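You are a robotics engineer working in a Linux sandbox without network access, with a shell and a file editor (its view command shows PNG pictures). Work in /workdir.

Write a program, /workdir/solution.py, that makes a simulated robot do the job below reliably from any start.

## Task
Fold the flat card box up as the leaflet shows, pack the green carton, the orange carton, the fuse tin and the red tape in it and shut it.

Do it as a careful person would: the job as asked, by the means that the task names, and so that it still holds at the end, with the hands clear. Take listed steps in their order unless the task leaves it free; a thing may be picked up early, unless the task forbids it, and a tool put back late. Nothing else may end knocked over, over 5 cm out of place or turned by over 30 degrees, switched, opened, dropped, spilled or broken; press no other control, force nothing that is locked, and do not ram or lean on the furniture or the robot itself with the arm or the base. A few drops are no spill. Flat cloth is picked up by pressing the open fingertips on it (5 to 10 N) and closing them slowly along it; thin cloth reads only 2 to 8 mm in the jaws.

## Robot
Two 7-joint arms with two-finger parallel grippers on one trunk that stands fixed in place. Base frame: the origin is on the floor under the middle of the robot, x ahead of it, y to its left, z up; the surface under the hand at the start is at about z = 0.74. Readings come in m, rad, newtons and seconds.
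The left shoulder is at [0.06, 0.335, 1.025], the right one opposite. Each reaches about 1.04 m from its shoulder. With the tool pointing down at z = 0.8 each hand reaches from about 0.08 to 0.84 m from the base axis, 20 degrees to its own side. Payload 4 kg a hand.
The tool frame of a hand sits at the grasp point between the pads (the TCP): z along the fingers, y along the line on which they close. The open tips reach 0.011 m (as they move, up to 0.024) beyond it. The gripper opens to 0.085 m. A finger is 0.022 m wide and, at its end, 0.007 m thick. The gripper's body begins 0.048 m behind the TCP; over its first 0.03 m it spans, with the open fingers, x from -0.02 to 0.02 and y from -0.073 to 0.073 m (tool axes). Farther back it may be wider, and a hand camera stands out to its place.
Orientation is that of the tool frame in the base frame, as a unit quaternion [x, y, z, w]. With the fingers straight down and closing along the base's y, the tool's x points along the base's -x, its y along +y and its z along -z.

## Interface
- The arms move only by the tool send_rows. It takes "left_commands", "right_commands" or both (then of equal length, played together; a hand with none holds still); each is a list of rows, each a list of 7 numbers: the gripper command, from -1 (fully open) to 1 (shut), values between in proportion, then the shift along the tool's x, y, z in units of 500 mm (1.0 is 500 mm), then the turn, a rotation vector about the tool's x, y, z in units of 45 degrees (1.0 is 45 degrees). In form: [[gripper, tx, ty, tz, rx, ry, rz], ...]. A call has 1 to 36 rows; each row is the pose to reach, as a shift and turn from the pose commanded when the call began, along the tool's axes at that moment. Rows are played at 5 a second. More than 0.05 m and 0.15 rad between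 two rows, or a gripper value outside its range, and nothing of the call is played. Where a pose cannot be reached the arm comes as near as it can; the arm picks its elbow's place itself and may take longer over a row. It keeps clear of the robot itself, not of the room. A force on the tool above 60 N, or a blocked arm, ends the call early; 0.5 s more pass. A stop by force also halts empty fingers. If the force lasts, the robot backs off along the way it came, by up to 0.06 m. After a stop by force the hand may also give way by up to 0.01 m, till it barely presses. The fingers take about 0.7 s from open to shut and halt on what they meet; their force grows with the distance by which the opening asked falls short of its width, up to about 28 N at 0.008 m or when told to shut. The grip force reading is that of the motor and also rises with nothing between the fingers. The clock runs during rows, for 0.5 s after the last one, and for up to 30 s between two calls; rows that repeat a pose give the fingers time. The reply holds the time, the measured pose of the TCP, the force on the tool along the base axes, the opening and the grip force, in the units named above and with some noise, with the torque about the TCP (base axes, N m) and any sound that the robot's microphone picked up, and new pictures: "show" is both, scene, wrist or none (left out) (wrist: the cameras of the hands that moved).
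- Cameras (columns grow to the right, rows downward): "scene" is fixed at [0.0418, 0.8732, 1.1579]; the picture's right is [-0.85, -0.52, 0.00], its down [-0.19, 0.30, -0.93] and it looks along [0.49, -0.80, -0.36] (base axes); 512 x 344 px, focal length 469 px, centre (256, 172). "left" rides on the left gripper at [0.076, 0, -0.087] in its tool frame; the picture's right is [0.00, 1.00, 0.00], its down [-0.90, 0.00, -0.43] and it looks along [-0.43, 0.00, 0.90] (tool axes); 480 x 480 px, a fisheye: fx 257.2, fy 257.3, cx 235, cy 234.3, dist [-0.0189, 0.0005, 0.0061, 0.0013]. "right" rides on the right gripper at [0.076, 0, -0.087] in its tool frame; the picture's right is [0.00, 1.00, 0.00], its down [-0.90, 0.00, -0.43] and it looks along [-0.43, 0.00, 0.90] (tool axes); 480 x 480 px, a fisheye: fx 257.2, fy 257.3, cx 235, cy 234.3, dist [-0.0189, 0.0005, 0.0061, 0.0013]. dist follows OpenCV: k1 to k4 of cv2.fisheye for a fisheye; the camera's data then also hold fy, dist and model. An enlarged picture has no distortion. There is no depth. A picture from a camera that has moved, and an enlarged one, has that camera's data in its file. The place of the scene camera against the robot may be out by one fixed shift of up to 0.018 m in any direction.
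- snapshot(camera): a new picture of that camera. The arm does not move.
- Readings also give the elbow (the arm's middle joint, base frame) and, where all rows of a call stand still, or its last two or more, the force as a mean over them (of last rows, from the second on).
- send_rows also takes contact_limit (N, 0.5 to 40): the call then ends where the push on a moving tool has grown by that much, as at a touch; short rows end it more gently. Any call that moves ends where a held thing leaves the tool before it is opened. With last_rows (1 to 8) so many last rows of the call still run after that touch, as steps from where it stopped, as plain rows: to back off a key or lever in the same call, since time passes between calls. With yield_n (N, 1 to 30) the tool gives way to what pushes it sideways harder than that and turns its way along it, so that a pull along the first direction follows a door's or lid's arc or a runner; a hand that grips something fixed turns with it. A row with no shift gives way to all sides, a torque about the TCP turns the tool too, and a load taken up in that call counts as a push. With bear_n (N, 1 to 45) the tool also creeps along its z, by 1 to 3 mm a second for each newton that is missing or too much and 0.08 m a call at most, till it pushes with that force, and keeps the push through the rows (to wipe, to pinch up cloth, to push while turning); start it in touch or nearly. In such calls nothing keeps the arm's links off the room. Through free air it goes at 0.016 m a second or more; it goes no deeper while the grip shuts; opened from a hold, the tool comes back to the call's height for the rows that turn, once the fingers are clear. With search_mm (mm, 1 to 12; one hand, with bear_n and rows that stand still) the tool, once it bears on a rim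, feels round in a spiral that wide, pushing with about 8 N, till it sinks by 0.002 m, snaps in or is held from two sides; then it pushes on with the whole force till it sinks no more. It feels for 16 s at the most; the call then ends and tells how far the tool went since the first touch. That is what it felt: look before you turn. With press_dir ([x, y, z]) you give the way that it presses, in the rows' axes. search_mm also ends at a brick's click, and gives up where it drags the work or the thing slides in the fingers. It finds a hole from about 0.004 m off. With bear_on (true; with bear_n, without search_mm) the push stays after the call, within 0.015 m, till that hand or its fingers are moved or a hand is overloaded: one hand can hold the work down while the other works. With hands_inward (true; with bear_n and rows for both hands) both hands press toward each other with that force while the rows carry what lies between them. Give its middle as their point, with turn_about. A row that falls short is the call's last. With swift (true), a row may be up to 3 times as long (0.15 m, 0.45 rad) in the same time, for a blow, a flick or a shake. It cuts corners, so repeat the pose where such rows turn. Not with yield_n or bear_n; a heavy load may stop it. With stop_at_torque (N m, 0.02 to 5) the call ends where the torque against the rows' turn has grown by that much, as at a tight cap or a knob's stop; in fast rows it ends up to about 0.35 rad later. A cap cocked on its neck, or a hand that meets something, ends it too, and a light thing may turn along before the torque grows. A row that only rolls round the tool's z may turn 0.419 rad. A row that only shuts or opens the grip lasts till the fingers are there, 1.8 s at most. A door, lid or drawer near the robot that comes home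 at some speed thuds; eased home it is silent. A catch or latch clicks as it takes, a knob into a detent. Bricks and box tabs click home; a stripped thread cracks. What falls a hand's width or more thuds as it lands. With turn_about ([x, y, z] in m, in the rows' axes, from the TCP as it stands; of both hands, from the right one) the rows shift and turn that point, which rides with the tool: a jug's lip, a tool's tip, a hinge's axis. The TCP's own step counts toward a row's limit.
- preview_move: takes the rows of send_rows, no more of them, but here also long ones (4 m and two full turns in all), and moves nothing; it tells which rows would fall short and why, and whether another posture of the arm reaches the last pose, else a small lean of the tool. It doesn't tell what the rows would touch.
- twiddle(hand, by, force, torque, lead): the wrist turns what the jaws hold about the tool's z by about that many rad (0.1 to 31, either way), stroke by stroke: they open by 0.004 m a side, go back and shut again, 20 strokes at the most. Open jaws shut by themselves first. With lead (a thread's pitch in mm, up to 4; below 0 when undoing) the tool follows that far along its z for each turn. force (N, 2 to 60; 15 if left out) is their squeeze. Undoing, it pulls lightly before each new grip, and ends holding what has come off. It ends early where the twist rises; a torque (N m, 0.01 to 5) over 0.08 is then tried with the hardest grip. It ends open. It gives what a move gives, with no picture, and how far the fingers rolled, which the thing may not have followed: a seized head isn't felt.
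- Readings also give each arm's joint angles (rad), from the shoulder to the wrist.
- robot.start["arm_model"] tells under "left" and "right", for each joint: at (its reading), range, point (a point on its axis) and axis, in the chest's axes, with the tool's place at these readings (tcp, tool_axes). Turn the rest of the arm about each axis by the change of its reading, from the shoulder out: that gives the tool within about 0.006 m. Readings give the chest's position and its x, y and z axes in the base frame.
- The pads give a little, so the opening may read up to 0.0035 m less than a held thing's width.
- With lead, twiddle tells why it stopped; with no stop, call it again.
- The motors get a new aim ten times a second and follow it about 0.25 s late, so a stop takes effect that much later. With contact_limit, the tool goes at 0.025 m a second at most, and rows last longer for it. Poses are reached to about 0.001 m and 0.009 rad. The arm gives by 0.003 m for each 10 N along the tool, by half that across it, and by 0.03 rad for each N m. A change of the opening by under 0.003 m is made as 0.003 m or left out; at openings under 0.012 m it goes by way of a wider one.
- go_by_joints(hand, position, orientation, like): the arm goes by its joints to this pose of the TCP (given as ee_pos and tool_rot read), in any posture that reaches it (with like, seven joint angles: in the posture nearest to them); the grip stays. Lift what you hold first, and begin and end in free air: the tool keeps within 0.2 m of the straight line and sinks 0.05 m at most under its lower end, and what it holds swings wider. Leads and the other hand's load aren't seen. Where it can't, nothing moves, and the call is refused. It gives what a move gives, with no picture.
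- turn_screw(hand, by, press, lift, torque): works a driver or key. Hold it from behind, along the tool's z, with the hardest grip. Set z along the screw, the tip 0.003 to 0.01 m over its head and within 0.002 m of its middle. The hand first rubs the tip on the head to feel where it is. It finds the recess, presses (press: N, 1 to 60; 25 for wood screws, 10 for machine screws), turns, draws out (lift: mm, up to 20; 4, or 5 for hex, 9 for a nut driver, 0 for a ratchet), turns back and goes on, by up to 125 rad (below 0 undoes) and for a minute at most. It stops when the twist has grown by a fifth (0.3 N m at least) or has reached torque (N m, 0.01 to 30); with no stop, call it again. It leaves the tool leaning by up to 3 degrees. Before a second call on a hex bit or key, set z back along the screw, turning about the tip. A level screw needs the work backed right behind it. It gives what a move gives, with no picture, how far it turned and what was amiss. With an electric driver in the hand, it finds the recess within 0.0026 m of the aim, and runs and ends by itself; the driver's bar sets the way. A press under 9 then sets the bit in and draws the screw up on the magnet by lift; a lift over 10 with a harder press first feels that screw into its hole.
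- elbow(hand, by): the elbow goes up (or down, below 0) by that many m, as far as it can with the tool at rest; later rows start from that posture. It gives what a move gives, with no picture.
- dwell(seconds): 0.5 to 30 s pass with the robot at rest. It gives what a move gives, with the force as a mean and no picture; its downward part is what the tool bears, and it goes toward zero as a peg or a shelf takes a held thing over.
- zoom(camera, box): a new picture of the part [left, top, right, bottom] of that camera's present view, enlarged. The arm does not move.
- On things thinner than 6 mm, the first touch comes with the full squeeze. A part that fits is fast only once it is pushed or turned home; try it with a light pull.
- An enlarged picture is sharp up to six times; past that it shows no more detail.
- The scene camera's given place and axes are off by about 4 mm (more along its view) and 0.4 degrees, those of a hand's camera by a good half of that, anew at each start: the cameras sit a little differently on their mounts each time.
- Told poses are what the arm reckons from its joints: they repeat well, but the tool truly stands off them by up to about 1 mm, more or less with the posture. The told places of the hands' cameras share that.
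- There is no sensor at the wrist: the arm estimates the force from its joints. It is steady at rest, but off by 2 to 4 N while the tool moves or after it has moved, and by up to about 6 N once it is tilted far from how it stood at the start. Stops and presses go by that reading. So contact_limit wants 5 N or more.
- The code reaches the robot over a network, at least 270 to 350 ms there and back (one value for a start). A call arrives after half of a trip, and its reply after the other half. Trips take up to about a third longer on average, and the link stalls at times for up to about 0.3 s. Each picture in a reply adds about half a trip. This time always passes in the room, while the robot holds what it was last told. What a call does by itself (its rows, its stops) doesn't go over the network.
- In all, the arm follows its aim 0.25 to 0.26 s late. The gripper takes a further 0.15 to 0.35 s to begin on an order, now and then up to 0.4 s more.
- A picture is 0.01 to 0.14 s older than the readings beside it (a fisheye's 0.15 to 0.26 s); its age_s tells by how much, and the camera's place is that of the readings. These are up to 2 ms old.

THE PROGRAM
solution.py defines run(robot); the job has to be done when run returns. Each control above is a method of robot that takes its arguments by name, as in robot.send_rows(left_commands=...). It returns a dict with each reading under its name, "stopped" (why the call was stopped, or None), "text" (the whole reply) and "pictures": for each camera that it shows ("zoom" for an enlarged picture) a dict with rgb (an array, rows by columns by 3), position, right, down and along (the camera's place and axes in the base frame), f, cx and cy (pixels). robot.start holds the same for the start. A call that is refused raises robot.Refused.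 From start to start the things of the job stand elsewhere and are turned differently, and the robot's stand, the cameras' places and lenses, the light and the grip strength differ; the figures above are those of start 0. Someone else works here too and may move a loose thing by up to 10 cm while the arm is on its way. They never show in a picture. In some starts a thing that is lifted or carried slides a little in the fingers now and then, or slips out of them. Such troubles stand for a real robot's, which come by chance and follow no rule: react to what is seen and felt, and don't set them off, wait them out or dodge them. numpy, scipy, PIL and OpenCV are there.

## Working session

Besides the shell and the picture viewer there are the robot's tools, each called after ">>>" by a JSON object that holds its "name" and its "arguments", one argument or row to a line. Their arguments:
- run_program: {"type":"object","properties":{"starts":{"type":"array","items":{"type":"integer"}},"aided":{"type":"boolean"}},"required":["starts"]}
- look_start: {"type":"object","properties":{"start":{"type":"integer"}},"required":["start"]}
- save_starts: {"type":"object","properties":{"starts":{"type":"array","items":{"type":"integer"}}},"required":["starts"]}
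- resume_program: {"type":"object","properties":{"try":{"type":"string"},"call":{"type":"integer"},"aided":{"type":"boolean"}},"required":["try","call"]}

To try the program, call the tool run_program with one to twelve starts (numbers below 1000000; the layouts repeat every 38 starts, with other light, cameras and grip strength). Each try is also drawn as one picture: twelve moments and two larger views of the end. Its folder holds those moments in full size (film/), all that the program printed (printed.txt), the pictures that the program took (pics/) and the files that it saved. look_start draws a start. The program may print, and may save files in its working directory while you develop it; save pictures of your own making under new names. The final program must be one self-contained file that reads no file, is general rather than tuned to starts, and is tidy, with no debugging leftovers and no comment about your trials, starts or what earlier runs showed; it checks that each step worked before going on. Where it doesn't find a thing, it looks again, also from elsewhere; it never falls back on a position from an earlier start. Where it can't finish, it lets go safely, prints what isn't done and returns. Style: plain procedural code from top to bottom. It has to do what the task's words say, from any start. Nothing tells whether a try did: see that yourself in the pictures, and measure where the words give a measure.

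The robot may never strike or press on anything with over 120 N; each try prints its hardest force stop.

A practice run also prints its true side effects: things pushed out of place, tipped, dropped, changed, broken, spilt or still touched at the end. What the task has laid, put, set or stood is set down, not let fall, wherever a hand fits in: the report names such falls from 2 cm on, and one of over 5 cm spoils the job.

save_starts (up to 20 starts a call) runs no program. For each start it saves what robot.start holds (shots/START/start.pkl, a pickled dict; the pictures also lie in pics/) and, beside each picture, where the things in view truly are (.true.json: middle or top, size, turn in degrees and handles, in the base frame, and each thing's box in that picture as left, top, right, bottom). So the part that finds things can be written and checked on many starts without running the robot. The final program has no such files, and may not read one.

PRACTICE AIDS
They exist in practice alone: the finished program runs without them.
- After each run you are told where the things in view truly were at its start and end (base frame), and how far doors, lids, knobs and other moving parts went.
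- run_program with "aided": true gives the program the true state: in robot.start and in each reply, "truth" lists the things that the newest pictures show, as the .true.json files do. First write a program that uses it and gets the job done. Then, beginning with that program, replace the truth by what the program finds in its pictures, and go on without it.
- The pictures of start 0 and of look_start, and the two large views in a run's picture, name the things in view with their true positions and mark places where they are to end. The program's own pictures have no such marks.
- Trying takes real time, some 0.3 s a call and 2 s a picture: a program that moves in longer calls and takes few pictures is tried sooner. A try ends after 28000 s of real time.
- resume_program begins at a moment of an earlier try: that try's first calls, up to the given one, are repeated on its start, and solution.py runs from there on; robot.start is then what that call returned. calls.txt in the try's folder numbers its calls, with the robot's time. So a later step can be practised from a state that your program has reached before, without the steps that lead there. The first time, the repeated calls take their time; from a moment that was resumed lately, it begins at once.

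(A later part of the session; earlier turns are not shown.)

```bash
cd /workdir && ls && cat final.sh mk.sh && wc -l src/* && grep -v "hardest press" runs/099_start7865/log.txt | cut -c1-160 | sed -n '/STOOD/,$p' | head -60
```

```text
__pycache__
brief.sh
crop.py
dev.py
dev_truth.py
e.py
ed1.py
ed2.py
ed3.py
ed4.py
ed5.py
ed6.py
ed7.py
ed8.py
ed9.py
final.sh
flap_093.png
goods_res.pkl
goods_set.pkl
inside_095.png
last.sh
leaflet_montage.png
lg.sh
lib0.py
lib1.py
lid_094.png
lid_set.pkl
looks_092.png
m.png
m770.png
m770b.png
m775.png
m782.png
mk.sh
mont.py
o17.png
o22.png
ops1.py
ops2.py
p_exp.py
p_shut.py
pics
prog.py
rs.sh
runs
shots
sol_040.py
solution.py
solution_run069.py
solution_run085.py
solution_run088.py
solution_run095.py
src
src_040
src_045
src_056
src_062
src_066
src_084
src_088
src_094
src_095
src_098
src_bak1
src_final
start0
sub.py
t1.py
t10.py
t11.py
t12.py
t13.py
t14.py
t15.py
t16.py
t17.py
t18.py
t19.py
t2.py
t20.py
t21.py
t22.pkl
t22.py
t23.py
t24.py
t25.py
t26.py
t27.py
t28.py
t29.py
t3.py
t30.py
t31.py
t32.py
t33.py
t34.py
t35.py
t36.py
t37.py
t38.pkl
t38.py
t4.py
t5.py
t6.py
t7.py
t8.py
t9.py
tab.py
v1.py
v2.py
v3.py
vt.py
x1.py
x10.py
x11.py
x12.py
x13.py
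x14.py
x15.py
x16.py
x17.py
x18.py
x2.py
x3.py
x4.py
x5.py
x6.py
x7.py
x8.py
x9.py
x_res.py
#!/bin/bash
cd /workdir; cat src/*.py | grep -v "^ *probe(" > solution.py; python3 -m py_compile solution.py && wc -l solution.py; awk 'length>120{print "long",NR}' solution.py
#!/bin/bash
cd /workdir; cat src/*.py "$@" > solution.py; python3 -m py_compile solution.py && wc -l solution.py
  138 src/a_head.py
  359 src/b_vision.py
  289 src/d_motion.py
  387 src/e_fold.py
  235 src/f_pack.py
   76 src/g_run.py
 1484 total
STOOD fuse tin [0.45, -0.117, 0.763] 87 [0.737, 0.788]
  look219 r 0.79/0.24 e(2.1,-2.1,-0.3) (0.515,0.031,0)  
  goods219 G0.86(2,-3,-3;0) O0.84(3,-3,-3;0) F0.47(2,-2,3)U F-tilt87
  goods220 R0.98(3,1,-4) G0.86(1,3,-3;1) O0.78(2,3,-3;-0) F0.49(1,3,3)U F-tilt87
  goods221 G0.89(2,-3,-3;1) O0.85(4,-2,-3;0) F0.45(3,-0,4)U F-tilt87
  goods222 R0.97(-0,2,-6) F-tilt87
  goods223 R0.96(4,-2,-3) O0.49(-8,-46,7;-87) F0.47(-2,3,3) F-tilt87
  goods224 O0.87(4,1,-3;1) G0.80(2,1,-3;1) F0.46(3,6,12)U F-tilt87
  goods225 G0.93(-0,4,-3;0) O0.92(0,4,-3;0) F-tilt87
pack fuse tin call 381
  goods226 R0.96(4,-0,-3) O0.82(2,-0,-2;1) G0.78(16,-64,9;-0)U F0.38(32,175,12) F-tilt87
  goods227 R0.97(3,3,-2) G0.87(1,2,-1;-0) O0.77(2,4,-3;1) F0.50(2,3,3)U F-tilt87
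  goods228 G0.89(2,-3,-3;1) O0.85(3,-2,-3;0) F0.45(4,1,7)U F-tilt87
  goods229 R0.97(-0,3,-2) F-tilt87
  goods230 R0.97(4,-2,-4) O0.49(-8,-40,3;-86) F0.47(-1,4,3) F-tilt87
  goods231 O0.88(3,1,-3;1) G0.80(2,0,-3;1) F0.44(2,5,8)U F-tilt87
  goods232 G0.94(-1,3,-3;1) O0.92(0,4,-3;-1) F0.44(0,6,3)U F-tilt87
  goods233 R0.93(3,-1,-4) O0.83(3,1,-3;2) G0.56(15,-14,-3;-87) F-tilt87
  goods234 R0.97(3,1,-4) G0.85(1,3,-2;0) O0.78(3,2,-3;-1) F0.50(1,3,3)U F-tilt87
  goods235 G0.89(2,-3,-3;1) O0.85(3,-2,-3;1) F0.45(2,-1,3)U F-tilt87
  goods236 R0.97(-1,2,-3) F-tilt87
  goods237 R0.97(3,-3,-6) O0.50(-8,-46,7;-87) F0.48(-0,2,7) F-tilt87
  goods238 O0.87(3,2,-3;1) G0.82(2,1,-3;-0) F0.46(2,6,7)U F-tilt87
  goods239 G0.93(-1,3,-3;1) O0.90(-0,4,-3;1) F0.45(1,6,3)U F-tilt87
  goods240 R1.01(3,-1,-4) O0.81(3,1,-3;1) G0.70(5,0,-3;1) F-tilt87
  goods241 R0.99(3,2,-3) G0.86(1,3,-3;1) O0.77(2,2,-3;1) F0.51(1,2,4)U F-tilt87
  goods242 G0.88(2,-3,-3;1) O0.87(3,-2,-3;0) F0.45(2,-0,4)U F-tilt87
  goods243 R0.97(-0,2,-5) F-tilt87
  goods244 R0.96(3,-3,-6) O0.49(-7,-46,8;-87) F0.47(-2,4,3) F-tilt87
  goods245 O0.88(3,1,-3;1) G0.81(3,1,-3;2) F-tilt87
  goods246 G0.93(-1,3,-3;0) O0.92(-0,4,-3;1) F-tilt87
  goods247 R1.00(3,-2,-5) O0.82(3,1,-2;-1) G0.64(5,0,-3;4) F-tilt87
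  FAILED the fuse tin does not stay in sight call 432
  look248 r 0.79/0.20 e(2.6,-2.3,-0.3) (0.515,0.031,0)  
  goods248 O0.86(3,-2,-3;0) G0.85(2,-3,-3;1) F0.50(3,-1,3)U F-tilt87
  goods249 R0.98(3,2,-3) G0.87(1,3,-3;0) O0.77(3,2,-3;-1) F0.50(2,3,4)U F-tilt87
  goods250 G0.88(1,-3,-3;0) O0.86(3,-2,-3;0) F-tilt87
  goods251 R0.96(-0,2,-3) F-tilt87
  goods252 R0.97(4,-2,-3) O0.59(-6,-48,9;-87) F0.46(-2,4,3) F-tilt87
  goods253 O0.89(4,1,-3;1) G0.80(2,1,-3;1) F0.45(2,7,12)U F-tilt87
  goods254 G0.93(-0,3,-3;0) O0.91(0,4,-3;-0) F0.44(1,6,3)U F-tilt87
  NOT DONE call 450
  goods255 R1.00(3,-3,-6) O0.82(3,1,-3;1) G0.75(16,-63,9;1)U F-tilt87
  goods256 R0.98(3,1,-5) G0.87(1,2,-3;0) O0.77(2,3,-2;-0) F0.51(1,3,3)U F-tilt87
  goods257 G0.88(2,-3,-3;1) O0.84(4,-3,-3;0) F0.48(4,1,6)U F-tilt87
  goods258 R0.97(-1,2,-4) F-tilt87
  goods259 R0.97(4,-2,-3) O0.50(-9,-45,6;-87) F0.46(-2,4,3) F-tilt87
  goods260 O0.89(4,1,-3;0) G0.80(2,0,-3;2) F-tilt87
  goods261 G0.92(-0,4,-3;0) O0.92(0,4,-3;-0) F0.44(1,7,3)U F-tilt87
  goods262 R0.98(4,-1,-3) O0.82(3,0,-3;1) G0.52(18,-23,7;-3) F-tilt87
  goods263 R0.98(3,0,-5) G0.85(1,3,-3;0) O0.79(3,2,-3;-1) F0.49(1,3,3)U F-tilt87
  goods264 O0.88(3,-2,-3;1) G0.88(1,-3,-3;0) F0.46(1,-1,3)U F-tilt87
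  goods265 R0.97(-1,2,-3) F-tilt87
  goods266 R0.96(2,-3,-6) O0.55(-6,-48,9;-87) F0.46(-1,4,3) F-tilt87
  goods267 O0.89(4,1,-3;0) G0.80(3,0,-3;1) F-tilt87
  goods268 G0.93(-0,3,-3;0) O0.91(0,3,-3;0) F-tilt87
  goods269 R1.02(3,-2,-5) O0.85(2,-1,-1;1) G0.62(5,-4,-3;8) F-tilt87
  goods270 R0.99(3,1,-4) G0.86(1,3,-3;1) O0.76(3,3,-3;-1) F0.49(1,3,3)U F-tilt87
  goods271 G0.87(2,-3,-3;0) O0.84(3,-2,-3;0) F0.46(2,-0,3)U F-tilt87
  goods272 R0.96(-0,2,-4) F-tilt87
```

```bash
cd /workdir && cat src/f_pack.py && cat x18.py
```

```text
# ---------------------------------------------------------------- packing

def best_grip(name):
    """The hand's roll and the width across which to take one of the goods, and the room beside it for a finger."""
    good, (length, width, height) = S.goods[name], GOODS[name]['size']
    walls = [box_point(*(sign * np.array(point))) for sign in (-1, 1) for share in np.linspace(-1, 1, 25)
             for point in ((0.0965, 0.08 * share), (0.0965 * share, 0.08))]
    others = [near.foot + rim(key, near.size, [near.yaw])[0][0] for key, near in S.goods.items() if key != name]
    around = np.vstack([walls, *others])
    if is_upright(good):
        ways = [(good.yaw + 90, width), (good.yaw, height)] if 'carton' in name else [(good.yaw + 90, width)]
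    elif 'carton' in name:
        ways = [(good.yaw, width), (good.yaw + 90, length)]
    else:
        ways = [(roll, width) for roll in sorted(range(-75, 105, 15), key=abs)]
    grips = []
    for roll, across in ways:
        x, y, _ = abs((around - good.foot) @ turn(UP, roll)).T
        grips.append(((roll - 280) % 180 + 280, across, min(y[x < 0.016] - across / 2, default=1)))
    return max(grips, key=lambda grip: min(grip[2], 0.026))


def lower(aim, by):
    """Feels the right hand's way down to an aim and a little farther. Tells how high above the aim it touched."""
    move('right', shifted(aim, UP * by), step=0.015, rest=1, carrying=S.held is not None)
    move('right', shifted(aim, -UP * 0.012), step=0.004, contact_limit=6, carrying=S.held is not None)
    return measured('right')[0][2] - aim[0][2]


def get_over(name):
    """Takes the right hand over one of the goods. Gives it, its width, and the hand's axes and opening."""
    for _ in range(4):
        if name not in S.goods:
            find_good(name)
        before, (roll, across, room) = S.goods[name], best_grip(name)
        opening = across + np.clip(room - 0.01, 0.006, min(0.022, STROKE - across))
        axes = within_reach('right', before.foot, lean(level(roll), 0, level(roll)))
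        above = pose(before.foot + UP * (0.105 if is_upright(before) else 0.075), axes, opening)
        travel({'right': above}, 0.09)
        move('right', above, rest=1)
        tuck_elbow()
        if name not in note_goods(take_view('right')):
            del S.goods[name]
        elif (np.linalg.norm((S.goods[name].foot - before.foot)[:2]) < 0.012 and best_grip(name)[2] < room + 0.004
              and is_upright(S.goods[name]) == is_upright(before)):
            good = S.goods.pop(name)
            squared = (good.yaw - roll + 45) % 90 - 45 if good.size[0] != good.size[1] else 0
            return good, across, turn(UP, squared) @ axes, opening
    raise Failed(f'the {name} does not stay in sight')


def close_on(name, point, axes, widths):
    """Shuts the jaws lightly on one of the goods, and tells which of these widths it has."""
    for width in widths:
        grasp = pose(point, axes, width - SQUEEZE)
        move('right', (*grasp[:2], S.aim['right'][2]), grasp, rest=5)
        if abs(S.reply['right_width'] - width) < 0.6 * SQUEEZE:
            S.held = grasp
            return width
    raise Failed(f'the fingers missed the {name}')


def still_held():
    return S.reply['right_width'] > (1 - S.held[2]) * STROKE / 2 + 0.35 * SQUEEZE


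def carry_to(aim, height=0.085):
    travel({'right': aim}, height, carrying=True, step=0.03, swing=0.1)
    require(still_held(), 'the thing slipped out of the fingers')


def release():
    opening, S.held = S.reply['right_width'] + 0.009, None
    set_jaws('right', opening)
    rise('right', 0.09)


def lay_down(name, good, across, axes, opening):
    """Turns one of the goods that stands upright over onto the box's floor, from where it can be taken anew."""
    x, y = GOODS[name]['place']
    middle, way, back = good.foot + UP * good.size[2] / 2, axes[:, 0] * (1, 1, 0), box_way(0, 1)
    axes = within_reach('right', middle, lean(way, 30, way))
    move('right', pose(middle + UP * 0.07, axes, opening), rest=1)
    require(not move('right', pose(middle, axes, opening), step=0.004, contact_limit=6),
            f'a finger came down on top of something at the {name}')
    close_on(name, middle, axes, [across])
    lying = pose(box_point(0.85 * x, min(y, 0.005), 0.022), lean(-back, 38, back), across - SQUEEZE)
    carry_to(lying, 0.12)
    require(lower(lying, 0.05) < 0.025, f'something is in the way of the {name}')


def put_in(name, good, across, axes, opening):
    """Takes one of the goods from where it lies and lowers it to its place in the box."""
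    def place():
        way = box_way(1, 0) if by_sides else box_way(0, 1)
        return pose(box_point(*GOODS[name]['place'], CARD + 0.004), lean(way, 0, way), width - SQUEEZE)

    length, _, height = GOODS[name]['size']
    by_sides = across < length
    foot = np.array([*good.foot[:2], min(good.foot[2], TABLE + 0.008)])
    touch = lower(pose(foot, axes, opening), 0.045)
    require(touch + foot[2] < TABLE + 0.018, f'a finger came down on top of something at the {name}')
    width = close_on(name, foot + UP * (touch + 0.004), axes, [across, height] if by_sides else [across])
    carry_to(place())
    require(box_stayed('right'), 'the box has moved')
    require(lower(place(), 0.03) < 0.014, f'something is in the way of the {name}')


def pack(name, effort):
    good, *hold = get_over(name)
    if is_upright(good):
        lay_down(name, good, *hold)
    else:
        put_in(name, good, *hold)
    release()


def is_in_box(name):
    """Whether one of the goods was last seen at its place, clear of the lid's flap and wings."""
    if name not in S.goods or is_upright(S.goods[name]):
        return False
    good = S.goods[name]
    middle = ((good.foot - box_point(0, 0)) @ turn(UP, S.box['yaw']))[:2]
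    x, y, _ = rim(name, good.size, [good.yaw - S.box['yaw']])[0][0].T
    return (np.linalg.norm(middle - GOODS[name]['place']) < 0.016
            and max(abs(x + middle[0])) < 0.087 and max(abs(y + middle[1])) < 0.066)


def packed(name):
    note_goods(inspect('right'))
    if name not in S.goods:
        find_good(name)
    return is_in_box(name)


# ---------------------------------------------------------------- shutting

def behind_lid(wall, lid, tilt, depth):
    """The left fingertips on the outside of the lid, `depth` from its front crease."""
    back = box_way(0, 1)
    axes, normal = lean(back, tilt, back), rising(back, wall + lid - 90)
    point = (box_point(0, 0.0815, CARD / 2) + rising(back, wall) * 0.0445 + rising(back, wall + lid) * 0.152
             - rising(back, max(wall + lid, 90 - tilt)) * depth)
    point += normal * (CARD / 2 + 0.022 * max(0, -axes[:, 0] @ normal))
    return pose(point + axes[:, 0] * 0.011, axes)


def get_behind_lid(aim):
    outside = shifted(aim, box_way(0, 0.05))
    travel({'left': outside}, 0.2)
    move('left', outside, aim)


def on_flap(gape, flap, push):
    """The right fingertips on the outside of the flap of a lid that is `gape` degrees from shut."""
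    back = box_way(0, 1)
    axes = lean(-back, 25, box_way(1, 0))
    point = (box_point(0, 0.0815, 0.0459) + rising(back, 180 - gape) * 0.152 + rising(back, 180 - gape + flap) * 0.018
             + rising(back, 90 - gape + flap) * (CARD / 2 - push))
    return pose(point - jaw_way(axes, back) * 0.0065, axes)


def swing_lid():
    """The left hand swings the lid over, while the right keeps the box from sliding.

    A lid that is already bent is pushed next to its crease, or its wings would meet the ears.
    """
    def pushing(wall, lid):
        return behind_lid(wall, lid, 45 - lid / 9, 0.075 - 0.015 * (wall - 35) / 55 - 0.012 * lid / 90)

    back, now = box_way(0, 1), 180 - lid_gape()
    stop = pose(box_point(0, -0.089, 0.02), lean(-back, 35, box_way(1, 0)))
    travel({'right': shifted(stop, -back * 0.01)})
    move('right', shifted(stop, UP * 0.045 - back * 0.01), rest=1)
    require(not move('right', shifted(stop, -back * 0.01), step=0.01, contact_limit=10), 'the box is in the way')
    move('right', stop)
    if now < 60:
        get_behind_lid(behind_lid(now - 10, 0, 45, 0.025))
        move('left', *(pushing(a, 0) for a in np.linspace(35, 90, 10) if a > now - 20), step=0.025)
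        move('left', *(pushing(90, a) for a in np.linspace(0, 55, 10)), step=0.012)
    else:
        get_behind_lid(behind_lid(35, 45, 45, 0.127))
        move('left', *(behind_lid(a, 54, 45 - (a - 35) / 3, 0.127) for a in np.linspace(35, 92, 8)), step=0.008)
        move('left', behind_lid(90, 68, 22, 0.122), pushing(90, 68), step=0.008)
    move('right', shifted(stop, UP * 0.02 - back * 0.02), shifted(stop, UP * 0.04 - back * 0.06),
         shifted(stop, UP * 0.1 - back * 0.06))
    move('left', pushing(90, 68), step=0.01, rest=1)
    probe('lid68')


def tuck_flap(gape, flap):
    """Folds the flap in from this angle and draws it down inside the front wall."""
    move('right', *(on_flap(gape, flap + (103 - flap) * t, 0.001 + 0.01 * t) for t in np.linspace(0, 1, 8)),
         step=0.006, rest=1)
    probe('fold')
    move('right', *(on_flap(a, 103, 0.011) for a in np.linspace(gape, 8, 8)), step=0.006, rest=1)
    probe('tuck')
    move('right', on_flap(9, 103, -0.012), step=0.006)


def shut_lid(effort):
    """Leaflet step 8: the right hand tucks the flap in and pushes the lid down; the left backs the back wall."""
    back, gape, flap = box_way(0, 1), lid_gape(), 80
    backing = pose(box_point(0, 0.093, 0.034), lean(back, 25, back))
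    shut = pose(box_point(0, -0.055, 0.0495 - 0.001 * effort), lean(-back, 10, box_way(1, 0)))
    if gape > 20:
        swing_lid()
        gape, flap = 20, 56
        move('right', on_flap(22, 50, -0.03), on_flap(22, 50, 0), on_flap(21, flap, 0.001), step=0.015, rest=1)
        move('left', shifted(S.aim['left'], UP * 0.03 + back * 0.02))
    else:
        ready = on_flap(max(gape, 9), flap, -0.02)
        travel({'left': shifted(backing, back * 0.03), 'right': ready})
        move('right', ready)
    move('left', shifted(backing, back * 0.03 + UP * 0.06), shifted(backing, back * 0.03))
    move('left', backing, step=0.01)
    probe('backed')
    if gape > 8:
        tuck_flap(gape, flap)
    move('right', shifted(shut, UP * 0.05 - back * 0.035), shifted(shut, UP * 0.045))
    require(not move('right', shut, step=0.008, rest=2, contact_limit=14), 'the lid does not go down')
    move('left', shifted(backing, back * 0.03))


def lid_shut():
    """Looks from above, where the lid must hide the goods, then from the front, where even a small gape shows."""
    S.box.update(SHUT)
    view = inspect('right', ['back wall'], 0, 0.22)
    if lid_gape() < 20:
        S.box.update(SPRUNG_OPEN if note_goods(view) else SHUT)
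    if lid_gape() < 20:
        inspect('right', ['lid'], -0.15, 0.09)
    return lid_gape() < 2
def stand(name,spot,out,total=80,way=None):
    for _ in range(3):
        try:
            good,across,axes,opening=get_over(name); way=unit(axes[:,0]*(1,1,0)) if way is None else way
            mid=good.foot*(1,1,0)+UP*(D.T[name]['foot_top_z'][0]+0.011); axes=lean(-way,40,way)
            travel({'right':pose(mid+UP*0.07,axes,opening)},0.09)
            move('right',pose(mid+UP*0.06,axes,opening),rest=1); move('right',pose(mid,axes,opening),step=0.004,contact_limit=6)
            close_on(name,mid,axes,[across]); to=level(out)
            aim=pose(np.array([*spot,TABLE+GOODS[name]['size'][0]/2+0.003]),lean(to,total-40,to),across-SQUEEZE)
            carry_to(aim,0.13); lower(aim,0.04); release(); rise('right',0.14); S.robot.snapshot(camera='scene')
            log('STOOD',name,D.T[name]['centre'],D.T[name]['tilt'],D.T[name]['foot_top_z']); return
        except Failed: let_go()
def run(robot):
    resume(robot,262,-0.16); S.box.update(LOCKED)
    try:
        stand('green carton',(0.40,-0.085),300,85); packed('green carton'); do(pack,packed,'green carton')
        do(pack,packed,'orange carton')
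        for name,spot,out in (('fuse tin',(0.45,-0.12),320),('red tape',(0.58,-0.13),290)):
            stand(name,spot,out,90,level(275)); packed(name); do(pack,packed,name); S.robot.snapshot(camera='scene')
        pack_goods(); do(shut_lid,lid_shut); show('end')
    except Failed as e: let_go(); log('GAVE UP',e)
```

```bash
cd /workdir && cat src/a_head.py src/b_vision.py
```

```text
"""Folds a flat card box, packs four goods in it and shuts it.

Box frame: origin on the table under the middle of the box's floor, X across the box,
Y from the front wall toward the lid, Z up. Lengths are in metres, angles in degrees.
"""
import re
from types import SimpleNamespace

import cv2
import numpy as np
from scipy.ndimage import gaussian_filter1d, map_coordinates
from scipy.spatial.transform import Rotation

HANDS = ('left', 'right')
OWN_SIDE = {'left': np.array([0., 1., 0.]), 'right': np.array([0., -1., 0.])}
UP = np.array([0., 0., 1.])
SHOULDER = {hand: np.array([0.06, 0., 1.025]) + 0.335 * side for hand, side in OWN_SIDE.items()}
WRIST = 0.334           # from the shut fingertips to the middle of the wrist
REACH = (0.27, 0.7)     # from the shoulder to the middle of the wrist, at the least and at the most
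STROKE = 0.085          # widest opening of the jaws
WORK_X = 0.52           # how far ahead of the robot the box is folded
OVER_LID = 0.26         # height at which a hand clears the lid while it stands upright
OVER_SLOPE = 0.18       # and the lid or the tray while the back wall has sprung back
TABLE = 0.74
CARD = 0.0027           # thickness of the card
SQUEEZE = 0.0035        # by how much the opening asked falls short of the width of the goods


def strip(near, far, half_near, half_far):
    return [(-half_near, near), (half_near, near), (half_far, far), (-half_far, far)]


# Panel: (panel it hangs on, way it points when flat, place of its crease along that way,
# outline in the flat blank, beginning with the crease).
PANELS = {
    'floor': (None, (0, 1), 0., strip(-0.0815, 0.0815, 0.0965, 0.0965)),
    'front wall': ('floor', (0, -1), 0.0815, strip(-0.0815, -0.1266, 0.0995, 0.0995)),
    'wall top': ('front wall', (0, -1), 0.1266, strip(-0.1266, -0.1335, 0.0955, 0.0955)),
    'inner wall': ('wall top', (0, -1), 0.1335, strip(-0.1335, -0.1768, 0.0932, 0.0908)),
    'back wall': ('floor', (0, 1), 0.0815, strip(0.0815, 0.1263, 0.0995, 0.0995)),
    'lid': ('back wall', (0, 1), 0.1263, strip(0.1263, 0.2796, 0.0925, 0.0925)),
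    'lid flap': ('lid', (0, 1), 0.2796, strip(0.2796, 0.3163, 0.087, 0.076)),
}
SIDES = {'left': -1, 'right': 1}
ENDS = {'front': -1, 'back': 1}
for side, sign in SIDES.items():
    for name, parent, way, crease, outline in (
            ('side', 'floor', (sign, 0), 0.0965,
             [(0.0965, -0.0785), (0.0965, 0.0785), (0.1413, 0.0785), (0.1413, -0.0785)]),
            ('front ear', side + ' side', (0, -1), 0.0785,
             [(0.1002, -0.0785), (0.1397, -0.0785), (0.1397, -0.1165), (0.1292, -0.1367), (0.1002, -0.1367)]),
            ('back ear', side + ' side', (0, 1), 0.0785,
             [(0.1002, 0.0785), (0.1397, 0.0785), (0.1397, 0.1105), (0.1292, 0.131), (0.1002, 0.131)]),
            ('lid wing', 'lid', (sign, 0), 0.0925,
             [(0.0925, 0.133), (0.0925, 0.273), (0.1287, 0.259), (0.1287, 0.174), (0.118, 0.152), (0.106, 0.139)])):
        PANELS[f'{side} {name}'] = (parent, way, crease, [(sign * x, y) for x, y in outline])
FLAT = dict.fromkeys(list(PANELS)[1:], 0)
LOCKED = {name: 89.5 for name in FLAT if 'side' in name or 'front' in name} | {'wall top': 92, 'inner wall': 87}
SHUT = {'back wall': 87, 'lid': 93, 'lid flap': 90}
SPRUNG_OPEN = {'back wall': 50, 'lid': 54, 'lid flap': 52}

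# For each of the goods: its size, its place in the box, its hue less that of the table's wood,
# the saturation from which that hue counts, and how pale it may be against the wood (the tin's base is bare metal).
GOODS = {
    'green carton': dict(size=(0.066, 0.038, 0.028), place=(-0.041, 0.032), hue=(35, 150), vivid=0.1, pale=0.47),
    'orange carton': dict(size=(0.06, 0.04, 0.024), place=(0.041, 0.032), hue=(-18, -4), vivid=0.2, pale=0.47),
    'fuse tin': dict(size=(0.045, 0.045, 0.02), place=(-0.04, -0.029), hue=(165, 220), vivid=0.18, pale=0.9),
    'red tape': dict(size=(0.052, 0.052, 0.019), place=(0.038, -0.029), hue=(-42, -17), vivid=0.25, pale=0.47),
}
FAINT, CLEAR = 0.37, 0.6    # scores of a match that needs a second look and of one that does not

S = SimpleNamespace()   # the robot, its last reply, and what is known about the box


class Failed(Exception):
    """A step that could not be done."""


def require(condition, trouble):
    if not condition:
        raise Failed(trouble)


# ---------------------------------------------------------------- geometry

def unit(v):
    return v / np.linalg.norm(v, axis=-1, keepdims=True)


def turn(axis, angle):
    return Rotation.from_rotvec(unit(axis) * np.radians(angle)).as_matrix()


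def cos(angle):
    return np.cos(np.radians(angle))


def sin(angle):
    return np.sin(np.radians(angle))


def level(angle):
    return np.stack([cos(angle), sin(angle), np.zeros(np.shape(angle))], axis=-1)


def rising(way, angle):
    """The level direction `way`, raised by `angle`."""
    return way * cos(angle) + UP * sin(angle)


def box_way(x, y, z=0.):
    """A direction of the box frame in the base frame."""
    return turn(UP, S.box['yaw']) @ (x, y, z)


def box_point(x, y, z=0.):
    """A point of the box frame in the base frame."""
    return np.array([S.box['x'], S.box['y'], TABLE]) + box_way(x, y, z)


def panel_frames(box):
    """For each panel, the rotation and shift that take the flat blank to where the panel is.

    The box can rock about its back crease: box['on lid'] is 0 with its floor on the table, 1 with its lid there.
    """
    def folded(frame, name, angle):
        if angle == 0:
            return frame
        (rotation, shift), (_, (x, y), crease, _) = frame, PANELS[name]
        fold, hinge = turn((y, -x, 0), angle), np.array([x, y, 0]) * crease
        return rotation @ fold, shift + rotation @ (hinge - fold @ hinge)

    table = turn(UP, box['yaw']), np.array([box['x'], box['y'], TABLE + CARD / 2])
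    frames = {'floor': folded(table, 'back wall', -box['on lid'] * box['back wall'])}
    for name in FLAT:
        frames[name] = folded(frames[PANELS[name][0]], name, box[name])
    return frames


# ---------------------------------------------------------------- pictures

def project(view, points):
    """Pixels at which a hand camera shows points of the base frame."""
    p = (points - view.position) @ view.axes
    radius = np.hypot(p[..., 0], p[..., 1]) + 1e-9
    angle = np.minimum(np.arctan2(radius, p[..., 2]), 1.5)
    bent = angle * np.polyval([*view.dist[::-1], 1], angle ** 2)
    return view.centre + view.focus * p[..., :2] * (bent / radius)[..., None]


def sample(image, pixels):
    return map_coordinates(image, [pixels[..., 1], pixels[..., 0]], order=1)


def mount(view, error):
    """Places a view's camera, given the error of its mount (shift in mm, turn in degrees)."""
    view.position = view.told_position + view.told_axes @ error[:3] / 1000
    view.axes = view.told_axes @ Rotation.from_rotvec(np.radians(error[3:])).as_matrix()


def make_view(hand, picture):
    """A hand camera's picture, with its brightness and paleness and where they can be used."""
    rgb = cv2.GaussianBlur(picture['rgb'].astype(np.float32), (0, 0), 0.7) + 8
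    view = SimpleNamespace(
        hand=hand, rgb=rgb, dist=np.array(picture['dist']), told_position=np.array(picture['position']),
        told_axes=np.column_stack([picture['right'], picture['down'], picture['along']]),
        centre=np.array([picture['cx'], picture['cy']]), focus=np.array([picture['f'], picture['fy']]),
        layers=[np.log(rgb[..., 1]), 1.6 * np.log(rgb[..., 2] / rgb[..., 0])])
    mount(view, S.mount_error[hand])
    dark = (rgb.max(axis=2) < 0.3 * np.percentile(rgb[..., 0], 75)).astype(np.uint8)
    dark = cv2.dilate(cv2.morphologyEx(dark, cv2.MORPH_OPEN, np.ones((7, 7))), np.ones((9, 9)))
    dark[:4] = dark[-4:] = dark[:, :4] = dark[:, -4:] = 1
    view.clear = 1 - dark.astype(np.float32)
    return view


def cut_edges():
    """Cuts the panels' outlines into short pieces: panel, both ends, outward normal, whether on a crease."""
    pieces = []
    for name, (parent, _, _, outline) in PANELS.items():
        corners = np.array([(x, y, 0) for x, y in outline])
        for k, (a, b) in enumerate(zip(corners, np.roll(corners, -1, axis=0))):
            outward = unit(np.cross(b - a, UP))
            outward *= np.sign(outward @ (a - corners.mean(axis=0)))
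            ends = np.linspace(a, b, round(np.linalg.norm(b - a) / 0.014) + 1)
            for start, end in zip(ends, ends[1:]):
                beyond = tuple(((start + end) / 2 + outward * 0.0003)[:2] * 1000)
                joined = any(cv2.pointPolygonTest(np.float32(other[3]) * 1000, beyond, False) > 0
                             for other in PANELS.values())
                on_crease = k == 0 and parent is not None
                if on_crease or not joined:
                    pieces.append((name, (start, end), outward, on_crease))
    panel, ends, outward, on_crease = map(np.array, zip(*pieces))
    return SimpleNamespace(panel=panel, ends=ends, outward=outward, on_crease=on_crease,
                           index=np.array([list(PANELS).index(name) for name in panel]),
                           parent=np.array([list(PANELS).index(PANELS[name][0] or name) for name in panel]))


EDGES = cut_edges()


def edge_lines(box, eye, frames=None):
    """The ends of the edge pieces in the base frame, on the line that an eye sees of each."""
    rotations, shifts = map(np.array, zip(*(frames or panel_frames(box)).values()))
    rotation, parent_normal = rotations[EDGES.index], rotations[EDGES.parent, :, 2]
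    ends = np.einsum('nij,nkj->nki', rotation, EDGES.ends) + shifts[EDGES.index, None]
    normal, outward = rotation[:, :, 2], np.einsum('nij,nj->ni', rotation, EDGES.outward)
    sees_face, sees_parent, sees_cut = (np.sum((eye - ends[:, 0]) * way, axis=1, keepdims=True) > 0
                                        for way in (normal, parent_normal, outward))
    at_crease = (normal + parent_normal) * np.where(sees_face & sees_parent, 1, -0.7)
    at_cut = normal * np.where(sees_cut, 0, 2 * sees_face - 1)
    return ends + np.where(EDGES.on_crease[:, None], at_crease, at_cut)[:, None] * CARD / 2


def sharp_edges(box):
    """Which edge pieces stand out: the cut ones and those on a folded crease."""
    return ~EDGES.on_crease | np.array([abs(box.get(name, 0)) > 30 for name in PANELS])[EDGES.index]


def visible_edges(box, view):
    """The edge pieces in a picture: their ends in pixels and which of them nothing hides."""
    frames = panel_frames(box)
    ends = edge_lines(box, view.position, frames)
    pixels = project(view, ends)
    seen = sharp_edges(box) & (sample(view.clear, pixels).min(axis=1) > 0.9)
    seen &= np.linalg.norm(pixels[:, 1] - pixels[:, 0], axis=1) > 3
    for name, (rotation, shift) in frames.items():
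        eye, points = (view.position - shift) @ rotation, (ends.mean(axis=1) - shift) @ rotation
        behind = seen & (points[:, 2] * np.sign(eye[2]) < -CARD * 0.7)
        if behind.any():
            hit = (eye + (points[behind] - eye) * (eye[2] / (eye[2] - points[behind, 2]))[:, None])[:, :2]
            corners = np.array(PANELS[name][3])
            along, to_hit = np.roll(corners, -1, axis=0) - corners, hit[:, None] - corners
            hand_side = np.sign(along[:, 0] * to_hit[..., 1] - along[:, 1] * to_hit[..., 0])
            seen[behind] = abs(hand_side.sum(axis=1)) < len(corners)
    return pixels, seen


def contrast(view, ends, offsets):
    """How sharply a picture changes across edge pieces, at offsets (pixels) along their normals."""
    along = ends[:, 1] - ends[:, 0]
    normal = along[:, ::-1] * (1, -1) / np.linalg.norm(along, axis=1)[:, None]
    spots = ends[:, :1] + along[:, None] * np.linspace(0.1, 0.9, 5)[:, None]
    spots = spots[:, :, None] + normal[:, None, None] * np.asarray(offsets)[:, None]
    step = normal[:, None, None]
    change = sum((sample(layer, spots + step) - sample(layer, spots - step)) ** 2 for layer in view.layers)
    return np.sqrt(change).mean(axis=1), normal


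def support(box, view):
    """The share of the box's edges that a picture bears out."""
    pixels, seen = visible_edges(box, view)
    found = contrast(view, pixels[seen], [-1, 0, 1])[0].max(axis=1)
    return np.clip((found - 0.08) / 0.17, 0, 1).sum() / max(len(found), 25)


def refine(box, views, angles=(), skipped=(), calibrate=False, reaches=(8, 5, 3, 2)):
    """Fits the box's place, these fold angles and, if asked, the cameras' mounts to the pictures' edges."""
    keys = ['x', 'y', 'yaw', *angles]
    scale = np.array([0.001, 0.001, 0.2] + [1.] * len(angles))
    hands = HANDS if calibrate else ()
    prior = np.array([0.02] * 3 + [0.25] * len(angles) + [0.4, 0.4, 0.4, 4, 4, 4] * len(hands))

    def apply(values):
        for k, hand in enumerate(hands):
            S.mount_error[hand] = values[len(keys) + 6 * k:][:6]
            for view in views:
                if view.hand == hand:
                    mount(view, S.mount_error[hand])
        return {**box, **{key: box[key] + change for key, change in zip(keys, values[:len(keys)] * scale)}}

    def across(values):
        trial = apply(values)
        frames = panel_frames(trial)
        return np.concatenate([
            np.sum(project(view, edge_lines(trial, view.position, frames)[seen]).mean(axis=1) * normal, axis=1)
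            for view, seen, normal in used])

    values = np.concatenate([np.zeros(len(keys)), *(S.mount_error[hand] for hand in hands)])
    for reach in reaches:
        used, shift, weight = [], [], []
        offsets = np.arange(-reach - 1, reach + 1.1, 0.25)
        for view in views:
            pixels, seen = visible_edges(apply(values), view)
            seen &= ~np.isin(EDGES.panel, skipped)
            found, normal = contrast(view, pixels[seen], offsets)
            found = gaussian_filter1d(found, 4, axis=1)
            best = np.argmax(found * np.exp(-0.3 * (offsets / reach) ** 2), axis=1)
            used.append((view, seen, normal))
            shift.append(offsets[best])
            weight.append(np.clip((found.max(axis=1) - 0.07) / 0.15, 0, 1) * (abs(offsets[best]) <= reach))
        shift, weight, base = np.concatenate(shift), np.concatenate(weight), across(values)
        slope = np.column_stack([(across(values + 0.1 * e) - base) / 0.1 for e in np.eye(len(values))])
        change = np.zeros(len(values))
        for spread in np.geomspace(reach, 0.8, 6):
            trust = weight / (1 + ((shift - slope @ change) / spread) ** 2) ** 2
            change = np.linalg.solve(slope.T * trust @ slope + np.diag(prior ** 2),
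                                     slope.T * trust @ shift - prior ** 2 * values)
        values = values + change
    return apply(values)


def plan_view(image, view, xs, ys, z):
    """A picture redrawn from straight above on the plane at height z; rows go along x, columns along y."""
    points = np.stack(np.meshgrid(xs, ys, [z], indexing='ij'), axis=-1)[:, :, 0]
    return cv2.remap(image, project(view, points).astype(np.float32), None, cv2.INTER_LINEAR)


def search(box, views, span):
    """The box's best place within `span` of where it was taken to be, turned any way."""
    cell, margin, slack = 0.004, 88, int(span / 0.004)
    grid = np.arange(-margin - slack, margin + slack + 1) * cell
    middle = np.array([box['x'], box['y'], TABLE])
    ends = (edge_lines(box, middle + UP) - middle) @ turn(UP, box['yaw'])
    spots, along = ends.mean(axis=1), ends[:, 1] - ends[:, 0]
    storey = np.round((spots[:, 2] - CARD) / 0.011)
    useful = sharp_edges(box) & (storey < 11) & (abs(along[:, 2]) < 0.01)
    maps = {}
    for height in np.unique(storey[useful]):
        total, count = 0, 0.3
        for view in views:
            plans = [plan_view(cv2.GaussianBlur(image, (0, 0), 1.2), view, middle[0] + grid, middle[1] + grid,
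                               TABLE + CARD + height * 0.011) for image in (*view.layers, view.clear)]
            clear = cv2.erode(plans.pop(), np.ones((3, 3))) > 0.99
            slopes = [np.gradient(plan) for plan in plans]
            change = [np.hypot(*(dy * cos(a) - dx * sin(a) for dx, dy in slopes)) for a in range(0, 180, 15)]
            total, count = total + np.clip(np.array(change) / 0.15, 0, 1) * clear, count + clear
        maps[height] = [cv2.GaussianBlur(m, (0, 0), 1) - cv2.GaussianBlur(m, (0, 0), 5) for m in total / count]
    best, size = (-np.inf,), 2 * slack + 1
    for yaw in range(-180, 180, 2):
        cells = np.round(spots @ turn(UP, yaw).T / cell).astype(int) + margin
        slant = np.round((np.degrees(np.arctan2(along[:, 1], along[:, 0])) + yaw) / 15).astype(int) % 12
        score = sum(maps[z][k][i:i + size, j:j + size]
                    for z, k, (i, j, _) in zip(storey[useful], slant[useful], cells[useful]))
        best = max(best, (score.max(), yaw, *np.unravel_index(score.argmax(), score.shape)))
    return {**box, 'x': box['x'] + (best[2] - slack) * cell, 'y': box['y'] + (best[3] - slack) * cell,
            'yaw': best[1]}


def merit(box, view):
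    """How well a picture bears out a state of the box; edges that would lie on one another count once."""
    pixels, seen = visible_edges(box, view)
    pixels = pixels[seen]
    marks = np.clip((contrast(view, pixels, [-1, 0, 1])[0].max(axis=1) - 0.06) / 0.14, 0, 1)
    start, along = pixels[:, 0], pixels[:, 1] - pixels[:, 0]
    apart = pixels.mean(axis=1)[:, None] - start
    share = np.clip(np.sum(apart * along, axis=2) / np.sum(along ** 2, axis=1), 0, 1)
    crowd = np.sum(np.linalg.norm(apart - share[..., None] * along, axis=2) < 2.5, axis=1)
    return np.sum((marks - 0.4) / np.maximum(crowd, 1) * np.minimum(np.linalg.norm(along, axis=1) / 12, 1))


def states(box, name):
    """The fold angles that a panel, and those that move with it, may have after it has been worked on."""
    if name.endswith('side'):
        ears = [name.replace('side', end + ' ear') for end in ENDS]
        return [{name: a, **dict.fromkeys(ears, -40 if a > 83 else 0)} for a in range(0, 103, 3)]
    if name.endswith('ear') and box['front wall'] < 80:
        return [{name: a, name.split()[0] + ' side': wall} for wall in (54, 62, 70, 78, 86) for a in range(-44, 110, 4)]
    if name == 'front wall':
        lying = [(top // 11, top, top // 15) for top in range(0, 64, 9)]
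        half_up = [(wall, top, inner) for wall in (20, 35, 44, 52, 60) for top in (35, 50, 64)
                   for inner in (4, 35, 55, 77)]
        return [{name: wall, 'wall top': top, 'inner wall': inner}
                for wall, top, inner in (*lying, *half_up, (90, 94, 86))]
    if name == 'back wall':
        return ([{name: a, 'lid': 0} for a in range(0, 50, 2)]
                + [{name: a, 'lid': b, 'lid flap': 90 if a + b > 165 else 52}
                   for a in (46, 54, 62, 70, 78, 87) for b in range(5, 96, 3 if a < 87 else 2)])
    if name == 'lid':
        return [{name: a, 'lid flap': 90 if a > 78 else 52} for a in range(51, 96, 2)]
    if name.endswith('ear'):
        return [{name: a} for a in range(int(box[name]) - 20, 112, 2)]
    return [{name: a, 'back wall': box['back wall'] + by} for by in range(-4, 5) for a in range(0, 112, 4)]


def fit_box(box, view, panels):
    """The box as a picture shows it, near where it was taken to be; these panels may be folded any way."""
    choices = [states(box, name) for name in panels]
    loose = [name for choice in choices for name in choice[-1]]
    kept = {name: box[name] for name in FLAT if name not in loose}
    springy = [name for name in FLAT if box[name] != LOCKED.get(name) and (name != 'back wall' or box[name] < 45)]
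    box = refine(box, [view], [name for name in springy if abs(kept.get(name, 0)) > 10], skipped=loose)
    for _ in range(2):
        box = {**box, **kept}
        slid = [{'x': box['x'] - by * sin(box['yaw']), 'y': box['y'] + by * cos(box['yaw'])}
                for by in np.linspace(-0.009, 0.009, 13)]
        for choice in (*choices, slid):
            box = max(({**box, **state} for state in choice), key=lambda trial: merit(trial, view))
        box = refine(box, [view], [name for name in springy if abs(box[name]) > 10], reaches=(3, 2))
    return {**box, **kept}, support(box, view)


def rim(name, size, yaws):
    """Points round the foot of one of the goods, from its middle, and the outward normal at each, for each yaw."""
    if 'carton' in name:
        outward = np.repeat(1j ** np.arange(4), 6)
        points = outward * (1 + 1j * np.tile(np.linspace(-0.85, 0.85, 6), 4))
    else:
        points = outward = np.exp(2j * np.pi * np.arange(24) / 24)
    points = (points.real * size[0] + 1j * points.imag * size[1]) / 2
    turned = np.exp(1j * np.radians(yaws))[:, None]
    return [np.stack([v.real, v.imag, 0 * v.real], axis=-1) for v in (points * turned, outward * turned)]


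def wheel_outline(eye, size, places):
    """The outline that an eye sees of a round thing on its edge at each place: points, normals and tangents."""
    middle, axis = places[:, None, :3] + UP * size[2] / 2, level(places[:, 3:] + 90)
    sight = unit(middle - eye)
    wide = unit(np.cross(sight, axis))
    deep = np.cross(wide, sight)
    angles = np.r_[-72:73:18, 90, 90, 90, 108:253:18, 270, 270, 270][:, None]
    depths = np.r_[[1] * 9, 0.6, 0, -0.6, [-1] * 9, -0.6, 0, 0.6][:, None]
    facing = abs(np.sum(sight * axis, axis=-1, keepdims=True))
    points = middle + axis * depths * size[1] / 2 + (deep * facing * cos(angles) + wide * sin(angles)) * size[2] / 2
    outward = unit(deep * cos(angles) + wide * (facing + 0.01) * sin(angles))
    return points, outward, np.cross(outward, sight)


def tint(view, name):
    """For each pixel: 1 in the colour of this one of the goods, 0 where pale as in a glare or on metal, else -1."""
    hue, vivid, light = cv2.split(cv2.cvtColor(np.maximum(view.rgb - 8, 0), cv2.COLOR_RGB2HSV))
    wood = (vivid > 0.35) & (view.clear > 0)
    low, high = GOODS[name]['hue']
    own = ((hue - np.median(hue[wood]) - low) % 360 < high - low) & (vivid > GOODS[name]['vivid'])
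    light /= np.median(light[wood])
    pale = (vivid < GOODS[name]['pale'] * np.median(vivid[wood])) & (light > 0.45) & (view.clear > 0)
    return np.float32(np.where(own & (light > 0.25), 1, np.where(pale, 0, -1)))


def likeness(view, image, name, size, places, gap):
    """How like one of the goods a picture (log colours and tint) is at each place (x, y, z of the foot, yaw)."""
    def look(points):
        return cv2.remap(image, project(view, points).astype(np.float32), None, cv2.INTER_LINEAR,
                         borderMode=cv2.BORDER_REPLICATE)

    def edge(line):
        across, along = (np.linalg.norm((look(line - way * gap) - look(line + way * gap))[..., :3], axis=-1)
                         for way in (outward, tangent))
        return (across / (across + 0.3) + (across - along) / (across + along + 0.03)) / 2

    if size[0] == size[2]:
        outline, outward, tangent = wheel_outline(view.position, size, places)
        face = outline
    else:
        foot, outward = rim(name, size, places[:, 3])
        foot, top, tangent = foot + places[:, None, :3], UP * size[2], np.cross(outward, UP)
        face, outline = foot + top, foot + top * (np.sum((view.position - foot) * outward, axis=-1, keepdims=True) < 0)
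    colour = look(face - outward * 0.005)[..., 3] - np.maximum(look(outline + outward * 2 * gap)[..., 3], 0)
    edges = (edge(face) + edge(outline)) / 2
    return edges.mean(axis=1) - 0.5 * edges.std(axis=1) + 0.25 * colour.mean(axis=1)


def match_good(view, name, size):
    """Where a picture shows one of the goods best. The best places are scattered anew, ever more finely."""
    height, colour, random = size[2], tint(view, name), np.random.default_rng(0)
    image = np.dstack([np.log(view.rgb), colour])
    xs, ys = np.arange(0.24, 0.72, 0.005), np.arange(-0.3, 0.3, 0.005) + min(view.position[1], 0.02)
    likely = cv2.blur(plan_view(colour + 1, view, xs, ys, TABLE + 0.007 + height), (6, 6))
    i, j = np.nonzero(likely >= min(0.6, likely.max()))
    places = np.column_stack([xs[i], ys[j], np.full(len(i), TABLE + 0.007), random.uniform(0, 180, len(i))])
    for spread in np.geomspace(0.007, 0.0008, 12):
        scores = likeness(view, image, name, size, places, max(spread, 0.0015))
        kept = places[np.argsort(-scores)[:int(spread * 8000)]]
        places = np.repeat(kept, 600 // len(kept), axis=0)
        change = random.normal(size=places.shape) * spread * (0.5, 0.5, 1, 700 + 4e5 * spread)
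        change[:, 2] = np.clip(places[:, 2] + change[:, 2], TABLE, TABLE + 0.012) - places[:, 2]
        sight = (places[:, :2] - view.position[:2]) / (places[:, 2:3] + height - view.position[2])
        change[:, :2] += sight * change[:, 2:3]
        places = np.vstack([kept, places + change])
    return SimpleNamespace(score=scores.max(), foot=kept[0, :3], yaw=kept[0, 3], size=size)


def spot_good(view, name):
    """The best match for one of the goods. One that matches poorly may have fallen on its side or stand upright."""
    length, width, height = GOODS[name]['size']
    best = match_good(view, name, (length, width, height))
    if best.score < 0.75 and 'carton' in name:
        best = max(best, match_good(view, name, (length, height, width)), key=lambda good: good.score)
    if best.score < 0.75:
        upright = match_good(view, name, (width, height, length))
        if upright.score > max(best.score + 0.1, 0.7 if 'carton' in name else FAINT):
            return upright
    return best


def is_upright(good):
    """Whether one of the goods stands on its end or its edge, too tall for the box."""
    return good.size[2] > 0.042


def spot_goods(view):
    """The goods that a picture shows. Where two seem to lie in one place, the better match has it."""
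    seen = {}
    for name, good in sorted(((name, spot_good(view, name)) for name in GOODS), key=lambda item: -item[1].score):
        if good.score > FAINT and all(np.linalg.norm(good.foot - taken.foot) > 0.03 for taken in seen.values()):
            seen[name] = good
    return seen
```

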